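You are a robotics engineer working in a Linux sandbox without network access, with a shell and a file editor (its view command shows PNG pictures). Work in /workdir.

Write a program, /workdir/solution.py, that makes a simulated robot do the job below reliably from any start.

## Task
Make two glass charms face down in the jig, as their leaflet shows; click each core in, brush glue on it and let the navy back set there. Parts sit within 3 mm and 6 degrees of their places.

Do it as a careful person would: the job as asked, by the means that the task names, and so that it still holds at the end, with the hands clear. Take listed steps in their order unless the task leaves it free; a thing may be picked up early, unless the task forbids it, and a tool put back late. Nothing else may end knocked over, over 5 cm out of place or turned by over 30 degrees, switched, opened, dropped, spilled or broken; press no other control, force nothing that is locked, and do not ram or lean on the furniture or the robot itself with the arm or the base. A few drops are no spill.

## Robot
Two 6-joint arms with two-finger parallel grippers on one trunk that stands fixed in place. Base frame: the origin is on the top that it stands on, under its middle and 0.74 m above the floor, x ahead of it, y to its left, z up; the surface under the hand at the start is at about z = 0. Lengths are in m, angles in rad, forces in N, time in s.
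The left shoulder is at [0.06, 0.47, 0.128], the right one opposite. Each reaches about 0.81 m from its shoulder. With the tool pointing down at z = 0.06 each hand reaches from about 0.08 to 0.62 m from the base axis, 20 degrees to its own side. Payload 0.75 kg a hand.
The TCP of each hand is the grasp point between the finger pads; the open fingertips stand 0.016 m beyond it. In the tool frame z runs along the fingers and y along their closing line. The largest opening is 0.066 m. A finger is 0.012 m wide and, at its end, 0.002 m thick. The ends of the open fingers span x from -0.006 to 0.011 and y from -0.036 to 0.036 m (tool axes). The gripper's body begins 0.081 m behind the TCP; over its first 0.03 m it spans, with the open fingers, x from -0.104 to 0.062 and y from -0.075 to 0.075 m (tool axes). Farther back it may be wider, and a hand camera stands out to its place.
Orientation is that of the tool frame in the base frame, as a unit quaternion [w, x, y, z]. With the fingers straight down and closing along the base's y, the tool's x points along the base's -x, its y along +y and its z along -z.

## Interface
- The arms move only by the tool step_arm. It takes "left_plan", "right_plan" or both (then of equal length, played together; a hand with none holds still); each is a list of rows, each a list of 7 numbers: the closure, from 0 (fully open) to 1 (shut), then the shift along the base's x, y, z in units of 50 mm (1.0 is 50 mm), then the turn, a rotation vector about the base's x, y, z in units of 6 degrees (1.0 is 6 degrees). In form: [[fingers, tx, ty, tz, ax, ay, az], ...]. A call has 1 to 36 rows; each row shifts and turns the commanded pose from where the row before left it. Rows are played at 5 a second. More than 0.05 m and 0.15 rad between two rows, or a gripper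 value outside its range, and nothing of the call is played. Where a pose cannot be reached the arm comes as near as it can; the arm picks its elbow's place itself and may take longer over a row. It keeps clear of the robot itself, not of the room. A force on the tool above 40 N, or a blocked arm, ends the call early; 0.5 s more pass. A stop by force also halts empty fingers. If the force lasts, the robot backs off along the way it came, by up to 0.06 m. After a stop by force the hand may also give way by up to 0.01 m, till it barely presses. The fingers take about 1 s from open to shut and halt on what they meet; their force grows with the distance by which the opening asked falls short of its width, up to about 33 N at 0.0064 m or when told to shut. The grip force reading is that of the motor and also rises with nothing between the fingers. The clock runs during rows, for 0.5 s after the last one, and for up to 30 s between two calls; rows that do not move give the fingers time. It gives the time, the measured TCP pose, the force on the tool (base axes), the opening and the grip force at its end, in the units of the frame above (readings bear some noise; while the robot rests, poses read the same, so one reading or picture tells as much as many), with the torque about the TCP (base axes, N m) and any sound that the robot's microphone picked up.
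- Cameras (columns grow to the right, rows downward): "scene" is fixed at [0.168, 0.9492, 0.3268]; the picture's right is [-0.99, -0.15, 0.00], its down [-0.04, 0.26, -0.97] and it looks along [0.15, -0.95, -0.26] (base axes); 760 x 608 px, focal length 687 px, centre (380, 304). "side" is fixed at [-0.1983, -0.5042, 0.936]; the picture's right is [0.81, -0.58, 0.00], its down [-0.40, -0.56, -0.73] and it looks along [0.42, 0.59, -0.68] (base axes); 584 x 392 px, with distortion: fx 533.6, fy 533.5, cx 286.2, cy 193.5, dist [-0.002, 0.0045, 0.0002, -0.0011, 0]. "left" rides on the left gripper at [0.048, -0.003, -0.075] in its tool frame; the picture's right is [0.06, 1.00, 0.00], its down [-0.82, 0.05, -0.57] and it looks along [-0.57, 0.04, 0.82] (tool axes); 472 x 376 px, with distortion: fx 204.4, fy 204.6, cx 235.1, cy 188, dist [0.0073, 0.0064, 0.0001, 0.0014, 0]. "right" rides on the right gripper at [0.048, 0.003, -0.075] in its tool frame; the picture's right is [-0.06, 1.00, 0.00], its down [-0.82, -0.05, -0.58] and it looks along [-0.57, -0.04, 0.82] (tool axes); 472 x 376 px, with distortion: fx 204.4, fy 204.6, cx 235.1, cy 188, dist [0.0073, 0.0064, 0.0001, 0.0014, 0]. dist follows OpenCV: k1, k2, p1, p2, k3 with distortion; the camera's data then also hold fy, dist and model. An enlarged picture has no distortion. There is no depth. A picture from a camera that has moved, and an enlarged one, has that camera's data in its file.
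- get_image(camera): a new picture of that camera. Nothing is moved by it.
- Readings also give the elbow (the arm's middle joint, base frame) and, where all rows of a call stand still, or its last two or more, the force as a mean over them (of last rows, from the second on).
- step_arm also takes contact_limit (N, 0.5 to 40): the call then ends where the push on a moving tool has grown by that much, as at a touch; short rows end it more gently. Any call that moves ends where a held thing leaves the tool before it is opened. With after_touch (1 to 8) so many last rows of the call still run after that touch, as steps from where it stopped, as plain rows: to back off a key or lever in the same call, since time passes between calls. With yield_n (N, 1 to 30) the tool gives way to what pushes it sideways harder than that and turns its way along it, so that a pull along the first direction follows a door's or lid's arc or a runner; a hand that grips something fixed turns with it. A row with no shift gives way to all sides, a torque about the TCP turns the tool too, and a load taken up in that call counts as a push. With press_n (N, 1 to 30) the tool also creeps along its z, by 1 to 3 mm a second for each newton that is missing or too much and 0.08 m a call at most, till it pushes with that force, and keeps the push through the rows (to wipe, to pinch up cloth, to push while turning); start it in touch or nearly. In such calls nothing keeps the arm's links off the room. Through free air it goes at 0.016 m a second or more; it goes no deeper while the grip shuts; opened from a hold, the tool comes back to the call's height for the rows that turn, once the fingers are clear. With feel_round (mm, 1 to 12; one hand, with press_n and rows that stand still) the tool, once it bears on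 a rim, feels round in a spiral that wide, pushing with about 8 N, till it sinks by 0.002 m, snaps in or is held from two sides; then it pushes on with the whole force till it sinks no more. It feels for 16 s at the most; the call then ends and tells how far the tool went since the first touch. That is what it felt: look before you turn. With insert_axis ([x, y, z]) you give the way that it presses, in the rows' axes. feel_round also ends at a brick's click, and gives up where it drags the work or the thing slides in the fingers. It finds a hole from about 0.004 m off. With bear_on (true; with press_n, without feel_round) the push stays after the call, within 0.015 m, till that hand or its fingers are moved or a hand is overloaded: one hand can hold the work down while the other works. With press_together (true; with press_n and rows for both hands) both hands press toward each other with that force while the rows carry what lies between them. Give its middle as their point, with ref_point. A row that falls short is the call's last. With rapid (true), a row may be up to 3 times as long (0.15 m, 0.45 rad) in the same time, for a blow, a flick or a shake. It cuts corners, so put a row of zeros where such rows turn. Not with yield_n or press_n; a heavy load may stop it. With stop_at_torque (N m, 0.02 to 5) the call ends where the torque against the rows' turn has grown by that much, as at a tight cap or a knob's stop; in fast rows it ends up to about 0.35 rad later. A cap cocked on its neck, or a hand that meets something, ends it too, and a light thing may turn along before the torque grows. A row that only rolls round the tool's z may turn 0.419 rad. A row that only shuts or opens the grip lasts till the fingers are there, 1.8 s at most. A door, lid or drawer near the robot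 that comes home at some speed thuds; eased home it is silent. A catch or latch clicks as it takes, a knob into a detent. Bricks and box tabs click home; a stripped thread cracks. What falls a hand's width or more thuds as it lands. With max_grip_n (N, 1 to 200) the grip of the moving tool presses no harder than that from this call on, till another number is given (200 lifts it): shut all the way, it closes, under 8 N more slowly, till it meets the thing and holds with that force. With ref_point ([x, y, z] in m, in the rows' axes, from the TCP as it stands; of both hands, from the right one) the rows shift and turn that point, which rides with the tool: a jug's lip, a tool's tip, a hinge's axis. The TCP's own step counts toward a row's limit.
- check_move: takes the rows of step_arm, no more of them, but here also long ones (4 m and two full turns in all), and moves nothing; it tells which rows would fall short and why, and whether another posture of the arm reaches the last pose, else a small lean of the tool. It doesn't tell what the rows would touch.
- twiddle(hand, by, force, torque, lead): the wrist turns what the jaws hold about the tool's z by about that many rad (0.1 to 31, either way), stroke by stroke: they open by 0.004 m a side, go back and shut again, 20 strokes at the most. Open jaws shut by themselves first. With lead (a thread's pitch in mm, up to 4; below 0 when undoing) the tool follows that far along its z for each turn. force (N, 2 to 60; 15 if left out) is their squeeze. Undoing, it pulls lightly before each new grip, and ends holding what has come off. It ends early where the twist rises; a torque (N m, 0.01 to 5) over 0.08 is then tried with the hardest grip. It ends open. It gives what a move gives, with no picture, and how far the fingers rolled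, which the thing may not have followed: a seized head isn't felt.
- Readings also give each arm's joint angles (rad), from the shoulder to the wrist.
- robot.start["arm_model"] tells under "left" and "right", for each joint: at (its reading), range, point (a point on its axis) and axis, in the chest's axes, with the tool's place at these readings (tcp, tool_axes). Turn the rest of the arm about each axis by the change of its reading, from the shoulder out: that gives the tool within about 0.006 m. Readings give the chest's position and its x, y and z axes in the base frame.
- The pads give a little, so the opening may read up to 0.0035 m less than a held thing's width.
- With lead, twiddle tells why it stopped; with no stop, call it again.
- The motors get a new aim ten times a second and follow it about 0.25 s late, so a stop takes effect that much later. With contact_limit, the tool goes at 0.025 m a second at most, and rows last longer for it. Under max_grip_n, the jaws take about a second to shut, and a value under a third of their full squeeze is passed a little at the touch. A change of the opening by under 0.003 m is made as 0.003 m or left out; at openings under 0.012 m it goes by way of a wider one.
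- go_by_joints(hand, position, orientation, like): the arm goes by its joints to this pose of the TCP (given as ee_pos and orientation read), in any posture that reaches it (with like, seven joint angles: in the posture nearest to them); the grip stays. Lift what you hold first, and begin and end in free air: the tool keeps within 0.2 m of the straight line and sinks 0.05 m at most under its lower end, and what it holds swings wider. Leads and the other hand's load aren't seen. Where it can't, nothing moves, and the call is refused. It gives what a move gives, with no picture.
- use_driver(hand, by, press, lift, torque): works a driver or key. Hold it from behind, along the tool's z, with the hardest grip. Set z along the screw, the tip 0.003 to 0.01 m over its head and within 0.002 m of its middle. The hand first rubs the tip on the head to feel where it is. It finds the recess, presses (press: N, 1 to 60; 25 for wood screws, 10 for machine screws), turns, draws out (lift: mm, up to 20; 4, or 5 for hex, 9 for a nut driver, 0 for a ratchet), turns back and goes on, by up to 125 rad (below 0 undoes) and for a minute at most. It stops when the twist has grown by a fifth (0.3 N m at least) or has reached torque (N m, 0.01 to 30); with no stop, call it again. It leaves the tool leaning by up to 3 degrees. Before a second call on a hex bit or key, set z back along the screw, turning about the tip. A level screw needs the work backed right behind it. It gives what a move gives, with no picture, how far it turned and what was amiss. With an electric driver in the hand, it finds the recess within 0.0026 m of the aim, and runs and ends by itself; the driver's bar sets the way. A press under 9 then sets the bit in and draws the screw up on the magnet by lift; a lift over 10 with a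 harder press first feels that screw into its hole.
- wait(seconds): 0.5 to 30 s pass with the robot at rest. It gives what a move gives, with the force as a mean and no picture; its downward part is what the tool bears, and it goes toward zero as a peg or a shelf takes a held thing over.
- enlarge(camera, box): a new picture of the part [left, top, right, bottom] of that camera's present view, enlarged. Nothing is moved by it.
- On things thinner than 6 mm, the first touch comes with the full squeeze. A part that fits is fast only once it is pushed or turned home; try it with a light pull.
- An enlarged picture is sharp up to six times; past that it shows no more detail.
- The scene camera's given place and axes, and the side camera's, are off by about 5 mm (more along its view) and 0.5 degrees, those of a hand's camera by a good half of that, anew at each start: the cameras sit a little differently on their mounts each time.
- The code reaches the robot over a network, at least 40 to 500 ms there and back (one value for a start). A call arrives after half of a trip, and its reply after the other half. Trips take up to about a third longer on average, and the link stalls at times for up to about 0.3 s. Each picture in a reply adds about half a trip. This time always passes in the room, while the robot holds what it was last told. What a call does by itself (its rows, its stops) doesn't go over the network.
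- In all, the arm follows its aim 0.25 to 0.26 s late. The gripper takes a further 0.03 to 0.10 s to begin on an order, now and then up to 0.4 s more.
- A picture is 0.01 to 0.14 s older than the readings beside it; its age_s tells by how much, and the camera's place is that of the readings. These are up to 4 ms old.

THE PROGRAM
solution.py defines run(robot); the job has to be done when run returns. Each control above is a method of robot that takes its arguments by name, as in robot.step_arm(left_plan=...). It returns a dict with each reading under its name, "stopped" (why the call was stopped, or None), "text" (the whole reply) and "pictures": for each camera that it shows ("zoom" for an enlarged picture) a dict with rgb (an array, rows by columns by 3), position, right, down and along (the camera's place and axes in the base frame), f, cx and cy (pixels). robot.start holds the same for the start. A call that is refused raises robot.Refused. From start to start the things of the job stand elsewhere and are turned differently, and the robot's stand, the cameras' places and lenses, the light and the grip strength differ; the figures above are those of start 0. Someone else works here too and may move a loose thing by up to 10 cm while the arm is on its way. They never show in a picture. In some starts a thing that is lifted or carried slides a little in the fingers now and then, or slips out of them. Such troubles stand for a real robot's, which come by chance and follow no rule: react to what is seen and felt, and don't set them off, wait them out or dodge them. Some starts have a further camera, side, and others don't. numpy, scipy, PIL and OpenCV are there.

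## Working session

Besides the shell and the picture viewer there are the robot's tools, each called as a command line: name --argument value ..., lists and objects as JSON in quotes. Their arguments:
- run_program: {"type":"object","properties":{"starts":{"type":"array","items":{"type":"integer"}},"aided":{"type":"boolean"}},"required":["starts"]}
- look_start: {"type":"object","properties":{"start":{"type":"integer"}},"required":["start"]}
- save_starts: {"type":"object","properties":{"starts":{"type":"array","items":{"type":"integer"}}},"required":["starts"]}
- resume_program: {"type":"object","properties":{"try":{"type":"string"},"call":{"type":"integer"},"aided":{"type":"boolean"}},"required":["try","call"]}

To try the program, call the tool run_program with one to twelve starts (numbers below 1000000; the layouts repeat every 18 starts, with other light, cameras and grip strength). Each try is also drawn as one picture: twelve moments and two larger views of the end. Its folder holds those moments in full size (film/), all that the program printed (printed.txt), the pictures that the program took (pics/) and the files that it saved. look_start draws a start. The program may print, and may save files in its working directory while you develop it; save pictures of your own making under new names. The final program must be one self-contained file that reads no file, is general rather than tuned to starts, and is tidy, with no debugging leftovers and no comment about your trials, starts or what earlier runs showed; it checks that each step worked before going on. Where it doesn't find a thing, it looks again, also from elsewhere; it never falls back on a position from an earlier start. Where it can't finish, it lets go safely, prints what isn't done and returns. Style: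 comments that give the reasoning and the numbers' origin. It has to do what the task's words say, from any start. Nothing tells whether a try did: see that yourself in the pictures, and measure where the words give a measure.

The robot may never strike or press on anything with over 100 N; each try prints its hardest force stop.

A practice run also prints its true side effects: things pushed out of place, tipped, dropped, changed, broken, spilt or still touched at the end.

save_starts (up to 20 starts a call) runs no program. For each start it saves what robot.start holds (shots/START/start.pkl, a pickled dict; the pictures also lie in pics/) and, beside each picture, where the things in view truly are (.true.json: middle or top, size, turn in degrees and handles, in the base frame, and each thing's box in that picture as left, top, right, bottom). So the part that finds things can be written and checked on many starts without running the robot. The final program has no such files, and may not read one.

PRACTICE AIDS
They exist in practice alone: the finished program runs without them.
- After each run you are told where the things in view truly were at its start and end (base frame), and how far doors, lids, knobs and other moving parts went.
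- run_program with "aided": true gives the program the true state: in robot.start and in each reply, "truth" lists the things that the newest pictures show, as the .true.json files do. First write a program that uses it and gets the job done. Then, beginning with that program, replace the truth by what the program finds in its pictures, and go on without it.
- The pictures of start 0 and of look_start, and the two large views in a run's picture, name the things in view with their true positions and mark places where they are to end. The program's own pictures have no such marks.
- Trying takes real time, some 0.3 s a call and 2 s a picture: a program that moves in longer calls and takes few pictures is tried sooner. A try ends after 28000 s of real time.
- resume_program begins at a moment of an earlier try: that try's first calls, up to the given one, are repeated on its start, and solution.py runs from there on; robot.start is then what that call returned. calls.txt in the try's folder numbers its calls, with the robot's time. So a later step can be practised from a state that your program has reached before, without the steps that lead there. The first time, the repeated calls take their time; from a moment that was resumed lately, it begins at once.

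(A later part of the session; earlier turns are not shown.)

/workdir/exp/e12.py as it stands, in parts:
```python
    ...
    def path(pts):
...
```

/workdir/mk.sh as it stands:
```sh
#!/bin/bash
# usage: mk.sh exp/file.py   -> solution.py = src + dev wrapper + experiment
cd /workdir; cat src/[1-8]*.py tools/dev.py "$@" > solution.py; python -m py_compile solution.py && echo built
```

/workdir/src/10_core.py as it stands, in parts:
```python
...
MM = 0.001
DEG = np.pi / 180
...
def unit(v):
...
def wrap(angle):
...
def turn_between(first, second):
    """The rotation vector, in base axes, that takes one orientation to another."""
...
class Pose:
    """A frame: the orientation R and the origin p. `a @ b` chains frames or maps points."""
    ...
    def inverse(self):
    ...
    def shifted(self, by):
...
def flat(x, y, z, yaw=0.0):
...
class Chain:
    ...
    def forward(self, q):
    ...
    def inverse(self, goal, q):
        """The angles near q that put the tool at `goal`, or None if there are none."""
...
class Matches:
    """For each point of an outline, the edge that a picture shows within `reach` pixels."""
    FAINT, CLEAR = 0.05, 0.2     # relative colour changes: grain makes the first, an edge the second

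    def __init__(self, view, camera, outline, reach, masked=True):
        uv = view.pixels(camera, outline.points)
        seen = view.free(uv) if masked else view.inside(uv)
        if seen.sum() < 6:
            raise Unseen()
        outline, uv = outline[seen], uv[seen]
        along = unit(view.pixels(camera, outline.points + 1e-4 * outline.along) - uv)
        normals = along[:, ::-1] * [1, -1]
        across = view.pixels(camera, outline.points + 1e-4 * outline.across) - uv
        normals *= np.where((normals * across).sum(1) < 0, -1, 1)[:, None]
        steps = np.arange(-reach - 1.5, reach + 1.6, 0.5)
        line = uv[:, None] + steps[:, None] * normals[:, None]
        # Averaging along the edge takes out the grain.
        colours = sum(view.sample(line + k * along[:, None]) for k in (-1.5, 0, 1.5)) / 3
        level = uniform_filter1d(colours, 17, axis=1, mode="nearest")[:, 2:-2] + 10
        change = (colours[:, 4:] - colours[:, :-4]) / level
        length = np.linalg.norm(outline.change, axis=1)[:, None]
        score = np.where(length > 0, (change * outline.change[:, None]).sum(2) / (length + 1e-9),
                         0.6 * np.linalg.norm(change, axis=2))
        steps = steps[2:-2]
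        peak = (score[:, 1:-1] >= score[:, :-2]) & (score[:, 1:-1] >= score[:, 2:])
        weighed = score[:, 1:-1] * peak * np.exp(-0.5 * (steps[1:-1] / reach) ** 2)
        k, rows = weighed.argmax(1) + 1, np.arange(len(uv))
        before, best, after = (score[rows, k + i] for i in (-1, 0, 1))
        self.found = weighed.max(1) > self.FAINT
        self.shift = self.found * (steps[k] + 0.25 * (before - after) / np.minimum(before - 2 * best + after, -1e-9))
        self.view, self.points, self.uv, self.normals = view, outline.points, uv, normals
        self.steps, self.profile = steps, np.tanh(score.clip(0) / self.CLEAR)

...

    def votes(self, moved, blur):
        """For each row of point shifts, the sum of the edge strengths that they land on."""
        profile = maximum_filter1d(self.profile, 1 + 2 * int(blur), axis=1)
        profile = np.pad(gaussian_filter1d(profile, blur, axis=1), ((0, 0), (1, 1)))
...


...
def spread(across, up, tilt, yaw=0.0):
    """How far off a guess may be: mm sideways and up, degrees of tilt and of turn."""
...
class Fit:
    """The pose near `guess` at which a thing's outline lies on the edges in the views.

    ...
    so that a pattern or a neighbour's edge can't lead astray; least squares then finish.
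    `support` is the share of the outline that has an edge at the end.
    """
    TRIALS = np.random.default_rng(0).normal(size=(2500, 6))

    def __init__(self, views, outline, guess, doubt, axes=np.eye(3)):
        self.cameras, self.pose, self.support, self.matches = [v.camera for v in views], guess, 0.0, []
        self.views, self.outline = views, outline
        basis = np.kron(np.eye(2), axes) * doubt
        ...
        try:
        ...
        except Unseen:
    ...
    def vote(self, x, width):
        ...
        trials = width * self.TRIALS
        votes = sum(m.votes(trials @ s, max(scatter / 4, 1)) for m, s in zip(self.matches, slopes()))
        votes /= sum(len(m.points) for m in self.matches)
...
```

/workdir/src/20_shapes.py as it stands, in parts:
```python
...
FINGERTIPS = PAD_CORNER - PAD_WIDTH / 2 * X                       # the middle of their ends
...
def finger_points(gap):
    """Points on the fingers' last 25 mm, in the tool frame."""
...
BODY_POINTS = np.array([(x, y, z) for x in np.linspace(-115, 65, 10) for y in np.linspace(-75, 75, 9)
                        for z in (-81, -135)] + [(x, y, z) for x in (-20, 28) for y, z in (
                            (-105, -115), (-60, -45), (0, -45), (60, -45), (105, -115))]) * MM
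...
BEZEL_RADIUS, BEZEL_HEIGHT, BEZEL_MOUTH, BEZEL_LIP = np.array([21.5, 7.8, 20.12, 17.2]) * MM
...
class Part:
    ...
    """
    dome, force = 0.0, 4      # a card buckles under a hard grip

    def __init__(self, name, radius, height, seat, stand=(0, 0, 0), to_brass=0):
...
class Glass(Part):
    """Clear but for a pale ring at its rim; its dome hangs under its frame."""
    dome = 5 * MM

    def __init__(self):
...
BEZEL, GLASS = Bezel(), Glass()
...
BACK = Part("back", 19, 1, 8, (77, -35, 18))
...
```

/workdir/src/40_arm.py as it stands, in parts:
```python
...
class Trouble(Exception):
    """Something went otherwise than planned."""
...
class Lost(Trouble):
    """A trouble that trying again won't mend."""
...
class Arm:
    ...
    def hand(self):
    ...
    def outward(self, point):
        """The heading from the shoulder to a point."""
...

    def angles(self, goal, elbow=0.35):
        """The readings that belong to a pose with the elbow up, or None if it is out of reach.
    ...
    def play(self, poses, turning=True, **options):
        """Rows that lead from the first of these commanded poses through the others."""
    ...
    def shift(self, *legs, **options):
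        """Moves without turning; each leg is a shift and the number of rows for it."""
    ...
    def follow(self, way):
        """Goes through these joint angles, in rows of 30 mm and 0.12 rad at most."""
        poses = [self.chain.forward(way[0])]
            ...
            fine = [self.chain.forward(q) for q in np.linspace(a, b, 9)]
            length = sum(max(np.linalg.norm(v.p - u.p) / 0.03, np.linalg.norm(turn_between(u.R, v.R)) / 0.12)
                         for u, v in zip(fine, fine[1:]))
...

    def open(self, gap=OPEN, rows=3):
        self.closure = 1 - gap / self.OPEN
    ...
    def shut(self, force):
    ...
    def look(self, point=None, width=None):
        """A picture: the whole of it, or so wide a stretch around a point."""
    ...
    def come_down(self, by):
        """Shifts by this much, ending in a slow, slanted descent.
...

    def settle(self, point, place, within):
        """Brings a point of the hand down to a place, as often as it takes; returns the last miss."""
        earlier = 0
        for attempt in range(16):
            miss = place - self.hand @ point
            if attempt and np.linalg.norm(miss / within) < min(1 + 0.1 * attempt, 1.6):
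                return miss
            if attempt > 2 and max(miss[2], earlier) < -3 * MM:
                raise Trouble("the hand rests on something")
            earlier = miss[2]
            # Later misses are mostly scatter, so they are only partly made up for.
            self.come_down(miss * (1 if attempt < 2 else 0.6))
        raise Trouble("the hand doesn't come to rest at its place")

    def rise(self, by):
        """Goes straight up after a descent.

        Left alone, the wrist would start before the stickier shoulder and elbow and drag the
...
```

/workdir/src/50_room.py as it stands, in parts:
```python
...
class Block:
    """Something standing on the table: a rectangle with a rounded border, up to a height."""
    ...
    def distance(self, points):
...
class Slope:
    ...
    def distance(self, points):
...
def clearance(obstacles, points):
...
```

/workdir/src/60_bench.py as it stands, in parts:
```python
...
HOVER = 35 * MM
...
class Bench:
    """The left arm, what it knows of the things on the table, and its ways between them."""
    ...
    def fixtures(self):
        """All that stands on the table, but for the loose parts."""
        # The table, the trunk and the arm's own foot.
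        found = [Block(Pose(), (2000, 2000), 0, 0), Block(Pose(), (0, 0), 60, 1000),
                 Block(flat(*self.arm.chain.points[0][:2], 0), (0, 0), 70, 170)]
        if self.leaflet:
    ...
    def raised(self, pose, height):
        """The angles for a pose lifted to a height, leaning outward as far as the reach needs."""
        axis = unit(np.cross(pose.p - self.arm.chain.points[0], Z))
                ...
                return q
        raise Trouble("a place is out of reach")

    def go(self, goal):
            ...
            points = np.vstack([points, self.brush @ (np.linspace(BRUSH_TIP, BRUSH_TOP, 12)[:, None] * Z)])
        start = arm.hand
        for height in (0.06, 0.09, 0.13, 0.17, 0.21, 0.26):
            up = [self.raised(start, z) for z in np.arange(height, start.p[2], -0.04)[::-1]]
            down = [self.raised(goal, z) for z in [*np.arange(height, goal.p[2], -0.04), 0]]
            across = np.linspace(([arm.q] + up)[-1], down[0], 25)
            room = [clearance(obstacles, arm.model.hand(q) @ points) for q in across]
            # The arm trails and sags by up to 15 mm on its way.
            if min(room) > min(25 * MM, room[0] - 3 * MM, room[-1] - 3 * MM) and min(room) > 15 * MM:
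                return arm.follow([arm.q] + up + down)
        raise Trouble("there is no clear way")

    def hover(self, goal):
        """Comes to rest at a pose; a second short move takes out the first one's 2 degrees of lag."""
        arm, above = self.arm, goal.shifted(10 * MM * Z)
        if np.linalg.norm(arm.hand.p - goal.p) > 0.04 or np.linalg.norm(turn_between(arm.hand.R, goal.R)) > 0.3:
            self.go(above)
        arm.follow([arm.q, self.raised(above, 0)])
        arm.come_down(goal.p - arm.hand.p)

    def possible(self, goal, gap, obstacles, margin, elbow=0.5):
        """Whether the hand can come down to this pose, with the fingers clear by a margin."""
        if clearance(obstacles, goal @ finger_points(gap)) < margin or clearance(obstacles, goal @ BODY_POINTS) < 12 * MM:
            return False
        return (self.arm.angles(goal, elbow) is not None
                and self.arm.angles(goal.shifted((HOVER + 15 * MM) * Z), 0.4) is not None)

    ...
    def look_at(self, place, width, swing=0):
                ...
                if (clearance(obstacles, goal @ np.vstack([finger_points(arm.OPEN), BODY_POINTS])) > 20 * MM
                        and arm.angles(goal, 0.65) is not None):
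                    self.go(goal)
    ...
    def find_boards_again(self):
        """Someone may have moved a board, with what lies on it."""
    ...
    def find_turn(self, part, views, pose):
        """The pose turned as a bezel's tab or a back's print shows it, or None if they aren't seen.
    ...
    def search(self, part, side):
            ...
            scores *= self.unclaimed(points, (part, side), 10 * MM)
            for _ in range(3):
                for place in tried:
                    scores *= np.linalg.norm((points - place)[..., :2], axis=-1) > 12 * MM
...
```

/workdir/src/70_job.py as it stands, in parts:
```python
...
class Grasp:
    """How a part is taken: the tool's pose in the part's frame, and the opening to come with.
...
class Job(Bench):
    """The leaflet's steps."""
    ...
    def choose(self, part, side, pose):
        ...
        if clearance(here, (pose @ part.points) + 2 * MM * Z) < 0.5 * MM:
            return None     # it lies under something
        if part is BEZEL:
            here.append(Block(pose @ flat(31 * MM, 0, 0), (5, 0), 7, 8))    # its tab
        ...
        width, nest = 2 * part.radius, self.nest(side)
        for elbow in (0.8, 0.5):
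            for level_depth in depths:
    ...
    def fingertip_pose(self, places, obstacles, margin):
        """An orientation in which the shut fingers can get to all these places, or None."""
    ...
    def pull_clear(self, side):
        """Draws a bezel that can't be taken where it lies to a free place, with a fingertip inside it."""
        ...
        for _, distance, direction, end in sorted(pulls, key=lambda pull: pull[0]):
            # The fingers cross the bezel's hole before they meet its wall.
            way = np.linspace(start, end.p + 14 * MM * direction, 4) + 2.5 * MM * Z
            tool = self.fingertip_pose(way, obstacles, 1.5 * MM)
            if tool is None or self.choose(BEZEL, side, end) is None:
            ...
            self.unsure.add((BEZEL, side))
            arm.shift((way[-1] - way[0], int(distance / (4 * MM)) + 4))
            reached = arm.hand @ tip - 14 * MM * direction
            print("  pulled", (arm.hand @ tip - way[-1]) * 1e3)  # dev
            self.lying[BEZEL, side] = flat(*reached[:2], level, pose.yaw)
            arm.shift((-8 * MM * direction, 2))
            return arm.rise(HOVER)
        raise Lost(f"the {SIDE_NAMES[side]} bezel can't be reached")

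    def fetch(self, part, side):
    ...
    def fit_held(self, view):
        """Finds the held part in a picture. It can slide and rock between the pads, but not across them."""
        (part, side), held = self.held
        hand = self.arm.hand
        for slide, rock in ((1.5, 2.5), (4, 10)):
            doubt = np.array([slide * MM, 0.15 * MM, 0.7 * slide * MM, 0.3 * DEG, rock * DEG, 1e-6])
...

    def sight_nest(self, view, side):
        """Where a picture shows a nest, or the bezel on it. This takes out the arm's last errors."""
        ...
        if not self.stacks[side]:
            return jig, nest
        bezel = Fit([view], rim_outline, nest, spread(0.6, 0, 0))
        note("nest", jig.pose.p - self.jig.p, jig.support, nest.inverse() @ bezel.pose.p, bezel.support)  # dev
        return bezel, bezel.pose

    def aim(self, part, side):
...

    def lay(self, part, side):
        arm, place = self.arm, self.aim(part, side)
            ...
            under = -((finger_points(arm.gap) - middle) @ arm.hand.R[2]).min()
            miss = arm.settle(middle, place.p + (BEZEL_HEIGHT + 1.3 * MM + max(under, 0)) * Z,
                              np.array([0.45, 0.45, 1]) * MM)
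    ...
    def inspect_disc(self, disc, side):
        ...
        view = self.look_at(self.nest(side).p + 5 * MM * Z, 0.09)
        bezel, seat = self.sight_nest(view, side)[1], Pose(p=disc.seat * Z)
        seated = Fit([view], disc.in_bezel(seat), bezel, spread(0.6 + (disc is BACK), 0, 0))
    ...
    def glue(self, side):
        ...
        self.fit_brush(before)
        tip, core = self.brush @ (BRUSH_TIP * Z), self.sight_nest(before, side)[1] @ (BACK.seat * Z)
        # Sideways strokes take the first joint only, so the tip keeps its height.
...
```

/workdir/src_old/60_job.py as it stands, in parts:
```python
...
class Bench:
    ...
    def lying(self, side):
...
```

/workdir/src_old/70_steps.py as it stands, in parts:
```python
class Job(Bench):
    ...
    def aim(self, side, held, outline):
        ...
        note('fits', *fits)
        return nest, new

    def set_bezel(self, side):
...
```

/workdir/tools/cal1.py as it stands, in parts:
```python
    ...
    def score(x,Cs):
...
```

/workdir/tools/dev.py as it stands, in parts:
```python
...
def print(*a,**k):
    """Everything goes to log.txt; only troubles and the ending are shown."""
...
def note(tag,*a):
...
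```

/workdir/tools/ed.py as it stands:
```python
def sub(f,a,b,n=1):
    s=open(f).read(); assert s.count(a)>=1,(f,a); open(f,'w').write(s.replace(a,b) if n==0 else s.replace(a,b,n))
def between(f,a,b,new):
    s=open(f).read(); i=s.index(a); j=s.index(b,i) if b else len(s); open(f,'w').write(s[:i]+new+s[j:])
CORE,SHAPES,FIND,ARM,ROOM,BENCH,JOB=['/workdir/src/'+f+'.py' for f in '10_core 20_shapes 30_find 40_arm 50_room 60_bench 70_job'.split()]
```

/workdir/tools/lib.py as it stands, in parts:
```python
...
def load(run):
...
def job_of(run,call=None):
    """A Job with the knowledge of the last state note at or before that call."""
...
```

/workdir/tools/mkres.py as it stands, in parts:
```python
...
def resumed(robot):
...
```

```bash
cd /workdir && for s in 10 12 1 6; do grep -vE "^ +[0-9]+ cal" runs/032_start$s/log.txt | tail -22 | grep -E "^ *[0-9]+ " | tail -8 | cut -c1-150; echo; done; cat > tools/t32.py <<'EOF'
from lib import *
def dbg(self,goal):
    arm, obstacles = self.arm, self.obstacles()
    points = np.vstack([finger_points(arm.gap), BODY_POINTS]); start=arm.hand
    print('start',start.p*1e3,arm.q,'goal',goal.p*1e3,arm.angles(goal))
    for height in (0.06, 0.09, 0.13, 0.17, 0.21, 0.26):
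        up = [self.raised(start, z) for z in np.arange(height, start.p[2], -0.04)[::-1]]
        down = [self.raised(goal, z) for z in [*np.arange(height, goal.p[2], -0.04), 0]]
        across = np.linspace(([arm.q] + up)[-1], down[0], 25)
        room = np.array([[o.distance(arm.model.hand(q) @ points).min() for o in obstacles] for q in across]); k=room.min(1).argmin()
        print(height,'room %.0f .. %.0f at %d .. %.0f'%(room[0].min()*1e3,room.min()*1e3,k,room[-1].min()*1e3),'obst',room[k].argmin(),type(obstacles[room[k].argmin()]).__name__,down[0])
    raise Lost()
Bench.go=dbg
for run,key in (('032_start10',(BEZEL,1)),('032_start12',(BEZEL,-1)),('032_start1',(BEZEL,-1))):
    J,log,V=job_of(run,1000); J.arm.closure=0; J.arm.gap=.066
    try: J.fetch(*key)
    except Lost: pass
    except Exception as e: print(repr(e))
EOF
python tools/t32.py
```

```text
start [148.35 101.45  77.23] [ 1.34  0.19  1.86 -0.05  1.08  1.33] goal [148.3  100.36  80.8 ] [ 1.34  0.19  1.85 -0.04  1.09  1.33]
0.06 room 25 .. 25 at 0 .. 25 obst 1 Block [ 1.34  0.19  1.85 -0.04  1.09  1.33]
0.09 room 25 .. 25 at 0 .. 25 obst 1 Block [ 1.34  0.17  1.84 -0.04  1.12  1.33]
0.13 room 25 .. 25 at 0 .. 25 obst 1 Block [ 1.34  0.13  1.76 -0.04  1.24  1.33]
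0.17 room 25 .. 25 at 0 .. 25 obst 1 Block [ 1.35  0.09  1.66 -0.04  1.37  1.33]
0.21 room 25 .. 25 at 0 .. 25 obst 1 Block [ 1.35  0.08  1.55 -0.04  1.5   1.33]
0.26 room 25 .. 25 at 0 .. 25 obst 1 Block [ 1.35  0.09  1.37 -0.04  1.67  1.33]
start [169.43 -25.72  81.01] [1.36 0.57 1.22 0.02 1.36 0.77] goal [164.6  -24.83  64.55] [ 1.34  0.54  1.33  0.09  1.22 -0.81]
0.06 room 31 .. 2 at 13 .. 12 obst 1 Block [ 1.34  0.54  1.33  0.09  1.22 -0.81]
0.09 room 31 .. 2 at 13 .. 12 obst 1 Block [ 1.34  0.52  1.28  0.09  1.29 -0.8 ]
0.13 room 31 .. 2 at 13 .. 12 obst 1 Block [ 1.34  0.49  1.19  0.09  1.41 -0.8 ]
0.17 room 31 .. 2 at 13 .. 12 obst 1 Block [ 1.34  0.48  1.07  0.09  1.54 -0.79]
0.21 room 31 .. 2 at 13 .. 12 obst 1 Block [ 1.34  0.5   0.91  0.09  1.68 -0.78]
0.26 room 24 .. 1 at 13 .. 12 obst 1 Block [ 1.34  0.58  0.59  0.09  1.92 -0.76]
start [ 159.8  -112.95   97.41] [ 1.4   0.93  0.53 -0.    1.6   2.75] goal [ 153.38 -106.26   80.38] [ 1.44  0.79  0.85 -0.11  1.35  0.57]
0.06 room 26 .. 16 at 7 .. 32 obst 1 Block [ 1.44  0.79  0.85 -0.11  1.35  0.57]
0.09 room 26 .. 16 at 7 .. 32 obst 1 Block [ 1.44  0.79  0.82 -0.11  1.38  0.57]
0.13 room 20 .. 12 at 7 .. 32 obst 1 Block [ 1.44  0.79  0.67 -0.1   1.52  0.55]
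0.17 room 15 .. 9 at 6 .. 32 obst 1 Block [ 1.44  0.88  0.38 -0.11  1.73  0.53]
0.21 room 10 .. 4 at 6 .. 18 obst 1 Block [ 1.44  0.7   0.6  -0.11  1.55  0.55]
0.26 room 2 .. -3 at 5 .. 5 obst 1 Block [ 1.45  0.59  0.64 -0.11  1.47  0.56]
```

```bash
cd /workdir && grep -E "^ *(7[0-9]|8[0-6]) " runs/032_start1/log.txt | cut -c1-140; python tools/path.py 032_start1 78 88 q; grep -E "^ *(8[0-9]|9[0-9]|1[0-9][0-9]) " runs/032_start7/log.txt | head -14| cut -c1-140; python tools/path.py 032_start7 84 93 q; grep -E "^ *(6[0-9]|7[0-9]|8[0-9]) " runs/032_start6/log.txt | cut -c1-140;  python tools/path.py 032_start6 76 80 q; python -c "
import cv2
im=cv2.imread('start0/pics/000_side.png')[230:392,100:300]; a=cv2.resize(im,None,fx=3,fy=3,interpolation=cv2.INTER_CUBIC); b=cv2.resize(cv2.imread('start0/pics/000_scene.png'),None,fx=486/608,fy=486/608,interpolation=cv2.INTER_AREA); cv2.imwrite('view/a.png',cv2.hconcat([a,b[:486]]))"
```

```text
 74    inspect tab -1 0.9 TRUE bra(295,200 y-92 t0 z28)
 74    bezel at [ 0.51  0.06 -0.34] 0
 78   examine bezel [ 159.61 -112.97   -0.94] 1 0.84 [0.1  0.92 0.02 0.23]
 82 bezel -1 [-0.78  0.12  0.83] 0.98 yaw 18 lean -5 [0.07 0.82 0.04 0.3 ]
 86 Trouble: the hand rests on something.
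78 enlarge
79 32 tip [ 156.9 -110.9  121.2] low 118.0 roll -5.2 gap 65.7 F [-1.3  4.9  0.9] q [ 1.4   1.01  0.22 -0.02  1.81  1.52]  
80 11 tip [ 157.  -108.6   23.2] low 22.7 roll -0.4 gap 65.7 F [  5.4 -28.5  -1. ] q [ 1.4   0.93  0.72 -0.    1.45  2.74]  
81 20 tip [ 162.4 -113.    49.5] low 48.7 roll -0.8 gap 65.7 F [  3.9 -19.6   3.8] q [ 1.39  0.93  0.63 -0.    1.52  2.74]  
82 enlarge
83 1 tip [ 161.6 -113.    48.6] low 47.8 roll -0.9 gap 55.3 F [  4.7 -20.1   2. ] q [ 1.39  0.93  0.63 -0.01  1.52  2.74]  
84 20 tip [ 158.8 -110.7    4.8] low 4.0 roll -0.9 gap 55.3 F [  2.9 -17.2   2.4] q [ 1.4   0.93  0.78 -0.    1.37  2.75]  
85 20 tip [ 158.8 -115.2   12.6] low 11.6 roll -1.2 gap 55.3 F [ 0.9 -4.   2.7] q [ 1.4   0.93  0.76 -0.    1.38  2.75]  
86 20 tip [ 159.4 -114.1    6.4] low 5.4 roll -1.2 gap 55.3 F [ 1.3 -5.9  3.7] q [ 1.4   0.93  0.78 -0.    1.36  2.75]  
87 8 tip [ 159.2 -114.7   38.8] low 37.8 roll -1.2 gap 55.3 F [-0.2  2.1 -6.8] q [ 1.4   0.91  0.69 -0.    1.46  2.75]  
88 2 tip [ 159.  -114.8   40.1] low 39.0 roll -1.2 gap 65.9 F [-0.8  2.2 -6.4] q [ 1.4   0.91  0.69 -0.    1.46  2.75]  
 84   examine bezel [234.76   3.39   8.04] 1 0.81 [0.22 0.81 0.04 0.49]
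 88 bezel -1 [-0.2  -0.21  0.06] 0.83 yaw 2 lean 0 [0.29 0.99 0.06 0.5 ]
 92 Trouble: the hand rests on something.
 98   examine bezel [235.09   2.67   7.74] 1 0.77 [0.21 0.71 0.06 0.51]
102 bezel -1 [-0.17 -0.08  0.4 ] 0.79 yaw 2 lean 0 [0.26 0.96 0.07 0.52]
106 Trouble: the hand rests on something.
112   examine bezel [235.03   2.08   8.01] 1 0.75 [0.21 0.51 0.06 0.51]
116 bezel -1 [0.02 0.31 0.03] 0.78 yaw 2 lean 0 [0.25 0.85 0.08 0.38]
120 Trouble: the hand rests on something.
126   examine bezel [235.32   1.29   7.67] 1 0.72 [0.21 0.41 0.06 0.51]
130 bezel -1 [0.08 0.08 0.44] 0.77 yaw 2 lean 0 [0.25 0.87 0.08 0.41]
134 Trouble: the hand rests on something.
140   examine bezel [235.7    0.35   8.06] 1 0.72 [0.21 0.38 0.06 0.43]
144 bezel -1 [-0.28  0.09  0.03] 0.73 yaw 2 lean 0 [0.25 0.8  0.08 0.48]
84 enlarge
85 21 tip [234.9   3.   49.5] low 49.3 roll 0.0 gap 65.7 F [  4.9 -10.4   2.1] q [ 1.21  0.57  1.28 -0.01  1.3  -2.89]  
86 1 tip [234.   4.  47.] low 46.7 roll -0.3 gap 65.7 F [  6.3 -16.2  -0.3] q [ 1.21  0.55  1.31 -0.01  1.27 -2.9 ]  
87 20 tip [234.2   3.3  53.7] low 53.5 roll -0.3 gap 65.7 F [  4.8 -10.5   1.4] q [ 1.21  0.54  1.31 -0.02  1.26 -2.9 ]  
88 enlarge
89 1 tip [234.    3.9  51.7] low 51.5 roll -0.3 gap 54.8 F [ 3.5 -7.7 -0.5] q [ 1.21  0.54  1.32 -0.02  1.26 -2.9 ]  
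90 20 tip [236.2   1.7  24.5] low 24.3 roll 0.2 gap 54.8 F [ 0.8 -1.6  4.6] q [ 1.21  0.56  1.38 -0.01  1.15 -2.9 ]  
91 20 tip [237.7   1.8  18.3] low 18.0 roll -0.1 gap 55.0 F [ 3.4 -6.1 16.1] q [ 1.21  0.56  1.4  -0.02  1.11 -2.89]  
92 20 tip [237.1   1.6  18.3] low 18.0 roll -0.1 gap 55.2 F [ 2.  -1.2 18.7] q [ 1.21  0.55  1.41 -0.03  1.1  -2.89]  
93 8 tip [232.    4.5  39.1] low 38.9 roll -0.1 gap 54.8 F [ 0.7  2.6 -6.4] q [ 1.22  0.53  1.38 -0.02  1.19 -2.89]  
 62    lay [ 0.17  0.34 -0.54]
 67    inspect tab 1 0.94 TRUE bra(295,199 y-90 t0 z28)
 67    bezel at [ 0.05 -0.99 -0.08] 1
 71   examine bezel [378.53 -61.28   4.38] 12 0.89 [0.3  0.8  0.05 0.1 ]
 75 bezel -1 [-0.08 -0.14 -0.28] 0.74 yaw -11 lean 35 [0.59 0.8  0.06 0.08]
 79    pick [-0.79 -0.1  -0.38]
 80 !     return self._answer()
76 1 tip [382.7 -62.7  46.1] low 36.4 roll -11.9 gap 57.3 F [-7.   8.4  1.8] q [ 0.83  0.83  0.98  0.66  1.14 -0.96]  
77 20 tip [380.4 -65.2  11.9] low 2.2 roll -11.9 gap 57.3 F [0.1 0.3 3.3] q [ 0.84  0.87  1.01  0.68  1.08 -1.01]  
78 1 tip [379.6 -66.5  11.9] low 3.6 roll -12.3 gap 41.6 F [-11.2  12.2   1.1] q [ 0.84  0.88  1.01  0.69  1.08 -1.01]  
79 8 tip [378.5 -66.   40.7] low 32.4 roll -12.5 gap 41.6 F [ 1.3 -0.4 -6.3] q [ 0.84  0.84  0.97  0.66  1.14 -0.96]  
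80 28 tip [382.4 -73.6 198.7] low 190.9 roll -10.6 gap 41.6 F [ 1.9 -2.1  0.9] q [ 0.84  0.94  0.25  0.58  1.61 -0.61]  
```

View /workdir/view/a.png

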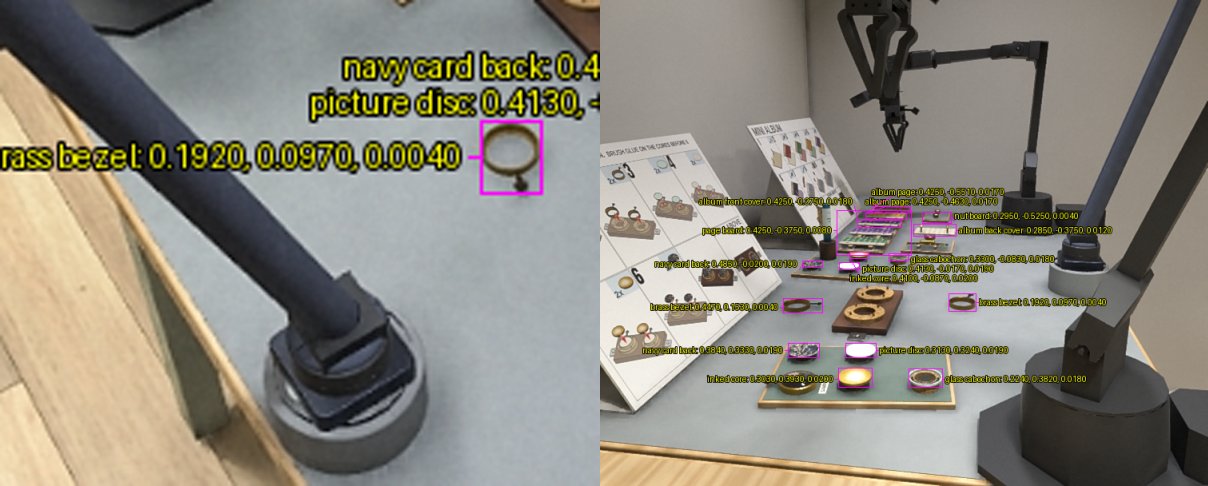

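```bash
cd /workdir && grep -E "^ *(6[0-9]|7[0-9]|8[0-4]) " runs/032_start7/log.txt | cut -c1-140; python tools/path.py 032_start7 70 81 q; python - <<'EOF'
import sys; sys.path.insert(0,'tools')
from lib import *
log=load('runs/032_start7'); I=[i for i in range(60,90) if log[i][2].get('pictures')]; print(I)
os.system('python tools/crop.py 032_start7 4 '+','.join(map(str,I[-5:-1])))
EOF
```

```text
 61    lay [-0.04  0.03 -0.25]
 66    inspect tab 1 0.92 TRUE bra(295,200 y-89 t0 z28)
 66    bezel at [ 0.45 -0.02 -0.26] 0
 70   examine bezel [285.48 -40.95   7.97] 0 0.82 [0.24 0.96 0.04 0.43]
 70   pull 0.07 [-0.71  0.71  0.  ] lean 25
 77   pulled [ 4.31 -1.21 -2.52]
 84   examine bezel [234.76   3.39   8.04] 1 0.81 [0.22 0.81 0.04 0.49]
70 enlarge
71 1 tip [286.5 -45.2  61.8] low 61.7 roll -0.9 gap 0.0 F [-1.3  4.   0.1] q [ 1.15  0.87  0.69  0.    1.57 -0.22]  
72 8 tip [289.4 -42.5  42.6] low 40.3 roll 1.8 gap 0.0 F [  6.7 -17.1  -1.1] q [ 1.24  0.57  1.35 -0.33  0.9   0.81]  
73 1 tip [288.8 -44.2  57.8] low 55.3 roll 0.2 gap 0.0 F [  5.9 -16.6  -0.9] q [ 1.24  0.54  1.37 -0.34  0.87  0.82]  
74 20 tip [291.4 -43.9  59.1] low 56.6 roll -0.6 gap 0.0 F [ 3.5 -8.8  1.8] q [ 1.24  0.53  1.39 -0.34  0.85  0.82]  
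75 20 tip [290.5 -44.3  24.1] low 21.5 roll -1.1 gap 0.0 F [ 0.4 -0.7  3.4] q [ 1.24  0.56  1.45 -0.38  0.73  0.89]  
76 20 tip [289.6 -43.5  13.2] low 10.6 roll -1.2 gap 0.0 F [ 1.2 -0.3  3.9] q [ 1.24  0.58  1.47 -0.4   0.7   0.91]  
77 21 tip [234.4  14.4  10.5] low 7.9 roll -0.5 gap 0.0 F [  4.3 -12.7   3.9] q [ 1.33  0.39  1.82 -0.54  0.6   1.14]  
78 2 tip [233.3  13.2  11.1] low 8.4 roll -0.7 gap 0.0 F [-2.6 11.6  1.2] q [ 1.33  0.39  1.81 -0.53  0.6   1.13]  
79 8 tip [235.6   8.8  48.8] low 46.1 roll -0.8 gap 0.0 F [-0.6  0.9 -6.7] q [ 1.33  0.33  1.76 -0.46  0.7   1.04]  
80 2 tip [235.6   8.1  50.5] low 47.2 roll -1.0 gap 65.7 F [ 1.8 -3.9 -4.8] q [ 1.33  0.33  1.76 -0.47  0.7   1.05]  
81 5 tip [240.6   5.3  80.2] low 79.6 roll -0.9 gap 65.7 F [-5.1 15.5 -2.9] q [ 1.19  0.52  1.25 -0.01  1.32  0.58]  
376 472
[66, 68, 70, 82, 84, 88]
```

View /workdir/view/a.png

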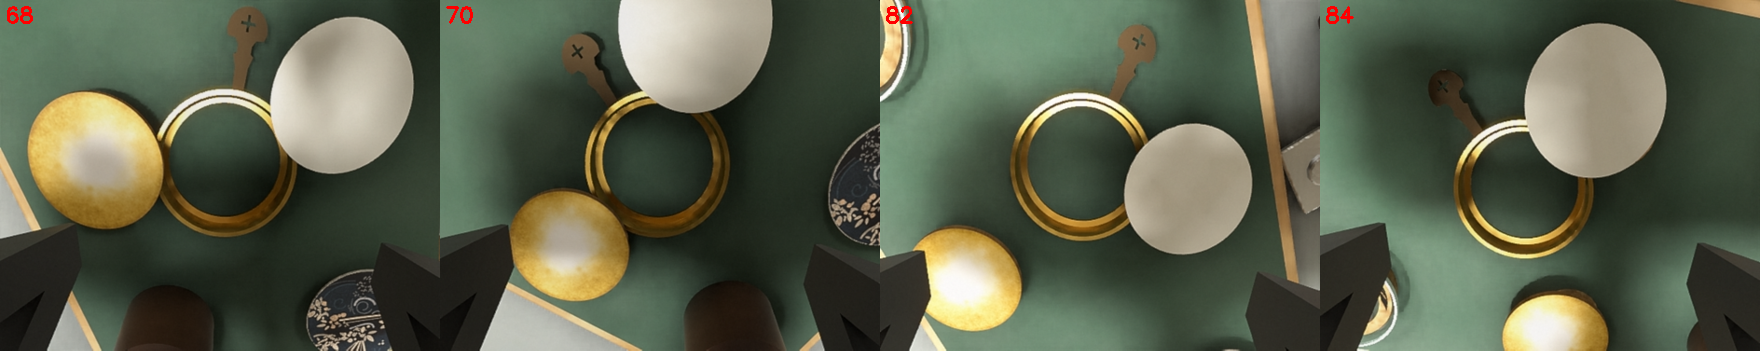

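```bash
cd /workdir && tail -22 runs/032_start6/log.txt | cut -c1-120 | grep -E "File|Refused"; python - <<'EOF'
import sys; sys.path.insert(0,'tools')
from lib import *
log=load('runs/032_start6'); n,k,r=log[80]; P=np.array(k['left_plan']); print(np.cumsum(P[:,1:4],0)[::3]*50, np.linalg.norm(P[:,4:],axis=1)); print(r['text'][:420])
EOF
```

```text
  File "solution.py", line 1506, in aim
  File "solution.py", line 1091, in hover
  File "solution.py", line 846, in follow
  File "solution.py", line 826, in play
  File "solution.py", line 1758, in f
Refused: row 1 steps farther than a row can; nothing moved
[[  0.5  -0.1  17.3]
 [  1.9   0.8  74. ]
 [  4.6  -0.5 134.2]
 [ -2.2  11.9 150.2]
 [-14.6  41.  148.4]
 [-28.   81.  150.6]
 [-41.7 126.  155.7]
 [-56.4 170.8 161.1]
 [-55.8 169.2 101.6]
 [-56.2 168.4  44.8]] [0.02 0.03 0.02 0.04 0.02 0.04 0.04 0.07 1.43 1.38 1.33 1.28 1.23 1.19 1.14 1.09 1.04 1.   0.96 0.91 0.88 0.84 0.03 0.03 0.03 0.03 0.03 0.03]
time: 161.8
left_ee_pos: [0.3876, -0.0577, 0.2076]
left_orientation: [0.128, 0.669, 0.669, -0.296]
left_contact_force: [1.9, -2.1, 0.9]
left_ft_torque: [0.16, 0.2, -0.24]
left_finger_gap: 0.0416
left_gripper_force: 9.8
left_joint angles: [0.838, 0.949, 0.0, 0.241, 0.581, 1.613, -0.606]
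left_elbow: [0.246, 0.263, 0.2539]
left hand out of reach, approached as far as the arm can: row 8 (row 8: the arm is stretched; shor
```

```bash
cd /workdir && PYTHONPATH=tools python - <<'EOF'
from ed import *
# faint edges
sub(CORE,'''    FAINT, CLEAR = 0.05, 0.2     # relative colour changes: grain makes the first, an edge the second
''','''    FAINT = 0.045     # a relative change of colour that mere grain can make
''')
sub(CORE,"self.steps, self.profile = steps, np.tanh(score.clip(0) / self.CLEAR)","self.steps, self.profile = steps, score.clip(0)")
sub(CORE,'''    def votes(self, moved, blur):
        """For each row of point shifts, the sum of the edge strengths that they land on."""
        profile = maximum_filter1d(self.profile, 1 + 2 * int(blur), axis=1)''','''    def votes(self, moved, blur, contrast):
        """For each row of point shifts, the sum of the edge strengths that they land on."""
        profile = maximum_filter1d(np.tanh(self.profile / contrast), 1 + 2 * int(blur), axis=1)''')
sub(CORE,'''    `support` is the share of the outline that has an edge at the end.
''','''    `support` is the share of the outline that has an edge at the end. Edges of more than
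    `contrast` count alike.
''')
sub(CORE,"doubt, axes=np.eye(3)):","doubt, axes=np.eye(3), contrast=0.2):")
sub(CORE,"self.views, self.outline = views, outline","self.views, self.outline, self.contrast = views, outline, contrast")
sub(CORE,"m.votes(trials @ s, max(scatter / 4, 1))","m.votes(trials @ s, max(scatter / 4, 1), self.contrast)")
sub(SHAPES,"    dome, force = 0.0, 4      # a card buckles under a hard grip\n","    dome, contrast = 0.0, 0.2\n    force = 4                 # a card buckles under a hard grip\n")
sub(SHAPES,"    dome = 5 * MM\n","    dome, contrast = 5 * MM, 0.06\n")
# arm
sub(ARM,"def angles(self, goal, elbow=0.35):","def angles(self, goal, elbow=0.55):")
between(ARM,"            length = sum(max(","    def open(",'''            rows = 8 * max(max(np.linalg.norm(v.p - u.p) / 0.035, np.linalg.norm(turn_between(u.R, v.R)) / 0.125)
                           for u, v in zip(fine, fine[1:]))
            poses += [self.chain.forward(q) for q in np.linspace(a, b, int(rows) + 2)[1:]]
        if not self.play(poses):
            raise Trouble("the arm was stopped on its way: " + str(self.reply["stopped"]))
        if np.linalg.norm(self.chain.forward(self.q).p - poses[-1].p) > 0.05:
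            raise Trouble("the arm fell short")

''')
sub(ARM,'"""Goes through these joint angles, in rows of 30 mm and 0.12 rad at most."""','"""Goes through these joint angles, in rows of some 35 mm and 0.125 rad at most."""')
between(ARM,'    def settle(','    def rise(','''    def settle(self, point, place, within):
        """Brings a point of the hand down to a place, as often as it takes; returns the last miss."""
        # The first descent can end 5 mm low, so it stops well above.
        self.come_down(place + 7 * MM * Z - self.hand @ point)
        free = self.reply["left_contact_force"][2]
        for attempt in range(15):
            # Later misses are mostly scatter, so they are only partly made up for.
            self.come_down((place - self.hand @ point) * (1 if attempt < 2 else 0.6))
            miss = place - self.hand @ point
            if np.linalg.norm(miss / within) < min(1.1 + 0.1 * attempt, 1.6):
                return miss
            # In free air this reading scatters by 2 N.
            if miss[2] < -1.5 * MM and self.reply["left_contact_force"][2] > free + 7:
                raise Trouble("the hand rests on something")
        raise Trouble("the hand doesn't come to rest at its place")

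''')
# bench
sub(BENCH,'''        # The table, the trunk and the arm's own foot.
        found = [Block(Pose(), (2000, 2000), 0, 0), Block(Pose(), (0, 0), 60, 1000),
''','''        # The table, the trunk with its foot, and the arm's own foot.
        found = [Block(Pose(), (2000, 2000), 0, 0), Block(Pose(), (0, 0), 28, 1000), Block(Pose(), (0, 0), 55, 85),
''')
between(BENCH,'        start = arm.hand\n        for height in','    def hover(','''        start = arm.hand
        # Near the trunk or the leaflet the hand has no room to turn; then it does so over the jig.
        for detour in ([], [Pose(pose.R, self.jig.p) for pose in (start, goal)] if self.jig else []):
            for height in (0.06, 0.09, 0.13, 0.17, 0.21, 0.26):
                up = [arm.q] + [self.raised(start, z) for z in np.arange(height, start.p[2], -0.04)[::-1]]
                down = [self.raised(goal, z) for z in [*np.arange(height, goal.p[2], -0.04), 0]]
                across = [up[-1]] + [self.raised(pose, height) for pose in detour] + [down[0]]
                if any(q is None for q in up + across + down):
                    continue
                room = [clearance(obstacles, arm.model.hand(q) @ points)
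                        for a, b in zip(across, across[1:]) for q in np.linspace(a, b, 25)]
                # The arm trails and sags by up to 15 mm on its way.
                if min(room) > max(min(25 * MM, room[0] - 3 * MM, room[-1] - 3 * MM), 15 * MM):
                    return arm.follow(up + across[1:-1] + down)
        raise Trouble("there is no clear way")

''')
sub(BENCH,'''        raise Trouble("a place is out of reach")
''','''        return None
''')
sub(BENCH,'''leaning outward as far as the reach needs."""''','''leaning outward as far as the reach needs, or None."""''')
sub(BENCH,'''        if np.linalg.norm(arm.hand.p - goal.p) > 0.04 or''','''        if arm.angles(above) is None:
            raise Trouble("a place is out of reach")
        if np.linalg.norm(arm.hand.p - goal.p) > 0.04 or''')
sub(BENCH,"arm.follow([arm.q, self.raised(above, 0)])","arm.follow([arm.q, arm.angles(above)])")
sub(BENCH,"obstacles, margin, elbow=0.5):","obstacles, margin, elbow=0.7):")
sub(BENCH,"(HOVER + 15 * MM) * Z), 0.4) is not None)","(HOVER + 15 * MM) * Z)) is not None)")
sub(BENCH,"arm.angles(goal, 0.65) is not None","arm.angles(goal, 0.75) is not None")
sub(BENCH,"BODY_POINTS) < 12 * MM:","BODY_POINTS) < 16 * MM:")
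sub(JOB,"for elbow in (0.8, 0.5):","for elbow in (0.9, 0.7):")
# pulling
between(JOB,"            # The fingers cross the bezel's hole","            tool = self.fingertip_pose(way","""            # The fingers cross the bezel's hole before they meet its wall, at half its height.
            way = np.linspace(start, end.p + 14 * MM * direction, int(distance / (7 * MM)) + 3) + 4 * MM * Z
""")
between(JOB,"            arm.shift((way[-1] - way[0]","            print(\"  pulled\"","""            # Short legs, each from where the last one truly ended, keep the fingertips off the ground.
            for place in way[1:]:
                arm.shift((place - arm.hand @ tip, 3))
                print("   at", (arm.hand @ tip - place) * 1e3)  # dev
            reached = arm.hand @ tip - 14 * MM * direction
""")
sub(JOB,"""            arm.shift((-8 * MM * direction, 2))
            return arm.rise(HOVER)
""","""            arm.shift((-8 * MM * direction, 2))
            arm.rise(HOVER)
            return self.find_boards_again()     # a board is easily drawn along
""")
# held parts
between(JOB,"        for slide, rock in ((1.5, 2.5), (4, 10)):","    def sight_nest(",'''        fit, wide = (Fit([view], part.outline, hand @ held, np.array(
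            [slide * MM, 0.15 * MM, 0.7 * slide * MM, 0.3 * DEG, rock * DEG, 1e-6]), hand.R, part.contrast)
            for slide, rock in ((1.2, 2), (4, 10)))
        if wide.support > fit.support + 0.1:
            fit = wide
        new = hand.inverse() @ fit.pose
        note("held", (new.p - held.p), turn_between(held.R, new.R), fit.support)  # dev
        note("fits", fit)  # dev
        if fit.support < 0.4:
            raise Trouble(f"the {part.name} isn't seen between the fingers")
        # What is seen through the glass can pass for its edge, so a poor fit isn't believed.
        if fit.support < (0.77 if part is GLASS else 0.65):
            return None
        self.held = ((part, side), new)
        return fit.pose

''')
sub(JOB,'''"""Finds the held part in a picture. It can slide and rock between the pads, but not across them."""''','''"""The held part's pose in a picture, or None. It can slide and rock between the pads, but not across them."""''')
between(JOB,"        for _ in range(3):\n            tool = nest @ self.held[1].inverse()","    def lay(",'''        # Each further look has something else behind the part.
        for beside in np.array([0, 15, -15]) * MM:
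            tool = nest @ self.held[1].inverse()
            ahead = unit(tool.R[:, 0] * [-1, -1, 0])
            self.hover(tool.shifted(40 * MM * Z + 30 * MM * ahead + beside * np.cross(Z, ahead)))
            view = arm.look(nest @ (20 * MM * Z) + 12 * MM * ahead, 0.1)
            seen, place = self.fit_held(view), self.sight_nest(view, side)
            if seen is None:
                continue
            # A round thing can roll as the fingers close. A bezel's tab needs a wider picture.
            pose = self.find_turn(part, [arm.look(seen.p, 0.1) if part is BEZEL else view], seen) or seen
            if part is BEZEL: note("pic")  # dev
            if part in (BEZEL, BACK): print("  tab", round(wrap(pose.yaw - seen.yaw) / DEG))  # dev
            self.held = (self.held[0], arm.hand.inverse() @ pose)
            if np.linalg.norm(turn_between(pose.R, place.R)) < 3 * DEG:
                break
        return place

''')
sub(JOB,"            return jig, nest\n","            return nest\n")
sub(JOB,"        return bezel, bezel.pose\n","        return bezel.pose\n")
sub(JOB,"self.sight_nest(view, side)[1],","self.sight_nest(view, side),")
sub(JOB,"self.sight_nest(before, side)[1] @","self.sight_nest(before, side) @")
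sub(JOB,"(BEZEL_HEIGHT + 1.3 * MM + max(under, 0))","(BEZEL_HEIGHT + 1.8 * MM + max(under, 0))")
EOF
cat > tools/t33.py <<'EOF'
from lib import *
import time
J,log,V=job_of('032_start7',70)
J.lying[BEZEL,-1]=flat(.2855,-.04095,.008,138*DEG); t=time.time()
old=Job.fingertip_pose
def fp(s,*a): r=old(s,*a); print('way',(a[0][-1]-a[0][0])*1e3,r is not None); return r
Job.fingertip_pose=fp
try: J.pull_clear(-1)
except AssertionError as e: print('ok',time.time()-t)
EOF
python tools/t33.py | tail
```

```text
way [-63.75  26.41   0.  ] True
  pull 0.055 [-0.92  0.38  0.  ] lean 25
ok 0.5597608089447021
```

```bash
cd /workdir && cat > exp/f1.py <<'EOF'
def experiment(robot):
    J=resumed(robot); arm=J.arm; J.held=None; part=BACK; key=(BACK,1); arm.closure=0
    guess=flat(.3675,.2635,0,-7*DEG); J.lying[key]=guess
    def show(t): print('!',t,'low %.1f'%((arm.hand@finger_points(arm.gap))[:,2].min()*1e3),'roll %.1f'%(np.arcsin(arm.hand.R[2,1])/DEG),'gap %.1f'%(arm.gap*1e3),arm.reply['left_contact_force'],arm.reply['left_gripper_force'],arm.reply['stopped'])
    for trial,(force,press) in enumerate(((4,1),(8,2))):
        grasp=Grasp(part,arm.outward(guess.p)-guess.yaw+20*DEG,0,1*MM,47*MM)
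        arm.open(rows=2); J.hover((guess@grasp.tool).shifted(HOVER*Z)); view=arm.look(guess.p,.08)
        fit=Fit([view],part.outline,guess,spread(4,.7,.3)); print('! fit',fit.pose.p*1e3,fit.support); note('fits',fit); guess=fit.pose
        arm.open(grasp.gap,1)
        arm.settle(grasp.point,fit.pose@grasp.tool@grasp.point+2*MM*Z,np.array([1,1,.8])*MM); show('above')
        arm.shift((np.zeros(3),8),press_n=press); show('touch')
        arm.look(guess.p,.07); note('pic')
        arm.shut(force); show('shut')
        arm.look(guess.p,.07); note('pic')
        try: arm.rise(HOVER)
        except Trouble as e: print('!',e)
        show('risen'); arm.look(arm.hand@FINGERTIPS,.09); note('pic')
        if arm.gap>.03: break
EOF
python tools/mkres.py 032_start11 400 exp/f1.py
```

```text
built
states at [38, 38, 67, 96, 118, 147, 172, 194, 216, 224, 249, 257, 289, 312, 321, 332]
resume at call 332 {1: 4, -1: 4}
```

resume_program --try "032_start11" --call 356 --aided true

```text
start 11: the program ran to its end; ended at 918 s after 27 calls; force stops 0; side effects: none; picture: runs/033_start11/film.png
truly, at the start (base frame, m): brass bezel middle [0.248, 0.277, 0.004], turned -47.0 degrees; glass cabochon middle [0.247, 0.465, 0.018], turned -100.0 degrees; picture disc middle [0.313, 0.382, 0.019], turned -100.0 degrees; navy card back middle [0.383, 0.369, 0.019], turned -100.0 degrees; brass bezel middle [0.385, 0.131, 0.004], turned 32.0 degrees; glass cabochon middle [0.241, -0.089, 0.018], turned -90.0 degrees; picture disc middle [0.321, -0.02, 0.019], turned -90.0 degrees; navy card back middle [0.393, -0.02, 0.019], turned -90.0 degrees; inked core middle [0.325, 0.451, 0.02], turned -100.0 degrees; inked core middle [0.321, -0.09, 0.02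], turned -90.0 degrees; album page middle [0.375, -0.463, 0.017], turned -90.0 degrees; album page middle [0.375, -0.551, 0.017], turned -90.0 degrees; album front cover middle [0.375, -0.375, 0.018], turned -90.0 degrees; album leaflet middle [0.559, -0.375, 0.133], turned -90.0 degrees; page board middle [0.375, -0.375, 0.008], turned -90.0 degrees; nut board middle [0.245, -0.525, 0.004], turned -90.0 degrees
truly, at the end (base frame, m): brass bezel middle [0.294, 0.2, 0.024], turned -88.0 degrees; glass cabochon middle [0.285, 0.2, 0.02], turned -92.0 degrees; picture disc middle [0.285, 0.2, 0.024], turned -91.0 degrees; navy card back middle [0.36, 0.269, 0.001], turned -94.0 degrees; brass bezel middle [0.295, 0.123, 0.024], turned -78.0 degrees; glass cabochon middle [0.286, 0.121, 0.02], turned -74.0 degrees; picture disc middle [0.286, 0.12, 0.024], turned -88.0 degrees; navy card back middle [0.394, -0.019, 0.019], turned -90.0 degrees; inked core middle [0.285, 0.2, 0.026], turned -91.0 degrees; inked core middle [0.285, 0.121, 0.026], turned -86.0 degrees; left layer board middle [0.314, 0.417, 0.009], turned -100.0 degrees; sample charm middle [0.398, 0.437, 0.014], turned -100.0 degrees; album page middle [0.375, -0.463, 0.017], turned -90.0 degrees; album page middle [0.375, -0.551, 0.017], turned -90.0 degrees; album front cover middle [0.375, -0.375, 0.018], turned -90.0 degrees; album leaflet middle [0.559, -0.375, 0.133], turned -90.0 degrees
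  5 ! fit [368.77 263.72  -1.05] 0.875
  8 ! above low 0.8 roll 0.0 gap 46.6 [1.7, -1.6, 5.5] 0.0 None
  9 ! touch low 0.1 roll 0.1 gap 46.6 [-0.9, 0.9, 2.6] 0.1 None
 11 ! shut low 0.2 roll 0.1 gap 37.2 [-1.4, 0.7, 2.6] 4.6 None
 13 ! the held thing has left the fingers
 13 ! risen low 13.0 roll 0.2 gap 20.8 [-0.7, 0.7, -0.6] 0.1 stopped in row 4 (left hand): the held thing left the tool; the commanded pose is now the measured one
 18 ! fit [369.55 264.51  -1.21] 0.9305555555555556
 21 ! above low 0.4 roll -0.0 gap 46.8 [2.1, 0.5, 8.2] 0.0 None
 22 ! touch low 0.4 roll -0.0 gap 46.8 [4.8, -2.5, 11.0] 0.0 None
 24 ! shut low 0.2 roll 0.0 gap 37.2 [3.6, -1.8, 10.4] 6.4 None
 26 ! the held thing has left the fingers
 26 ! risen low 14.2 roll -0.0 gap 20.2 [-0.1, 0.2, 0.9] 0.0 stopped in row 5 (left hand): the held thing left the tool; the commanded pose is now the measured one
```

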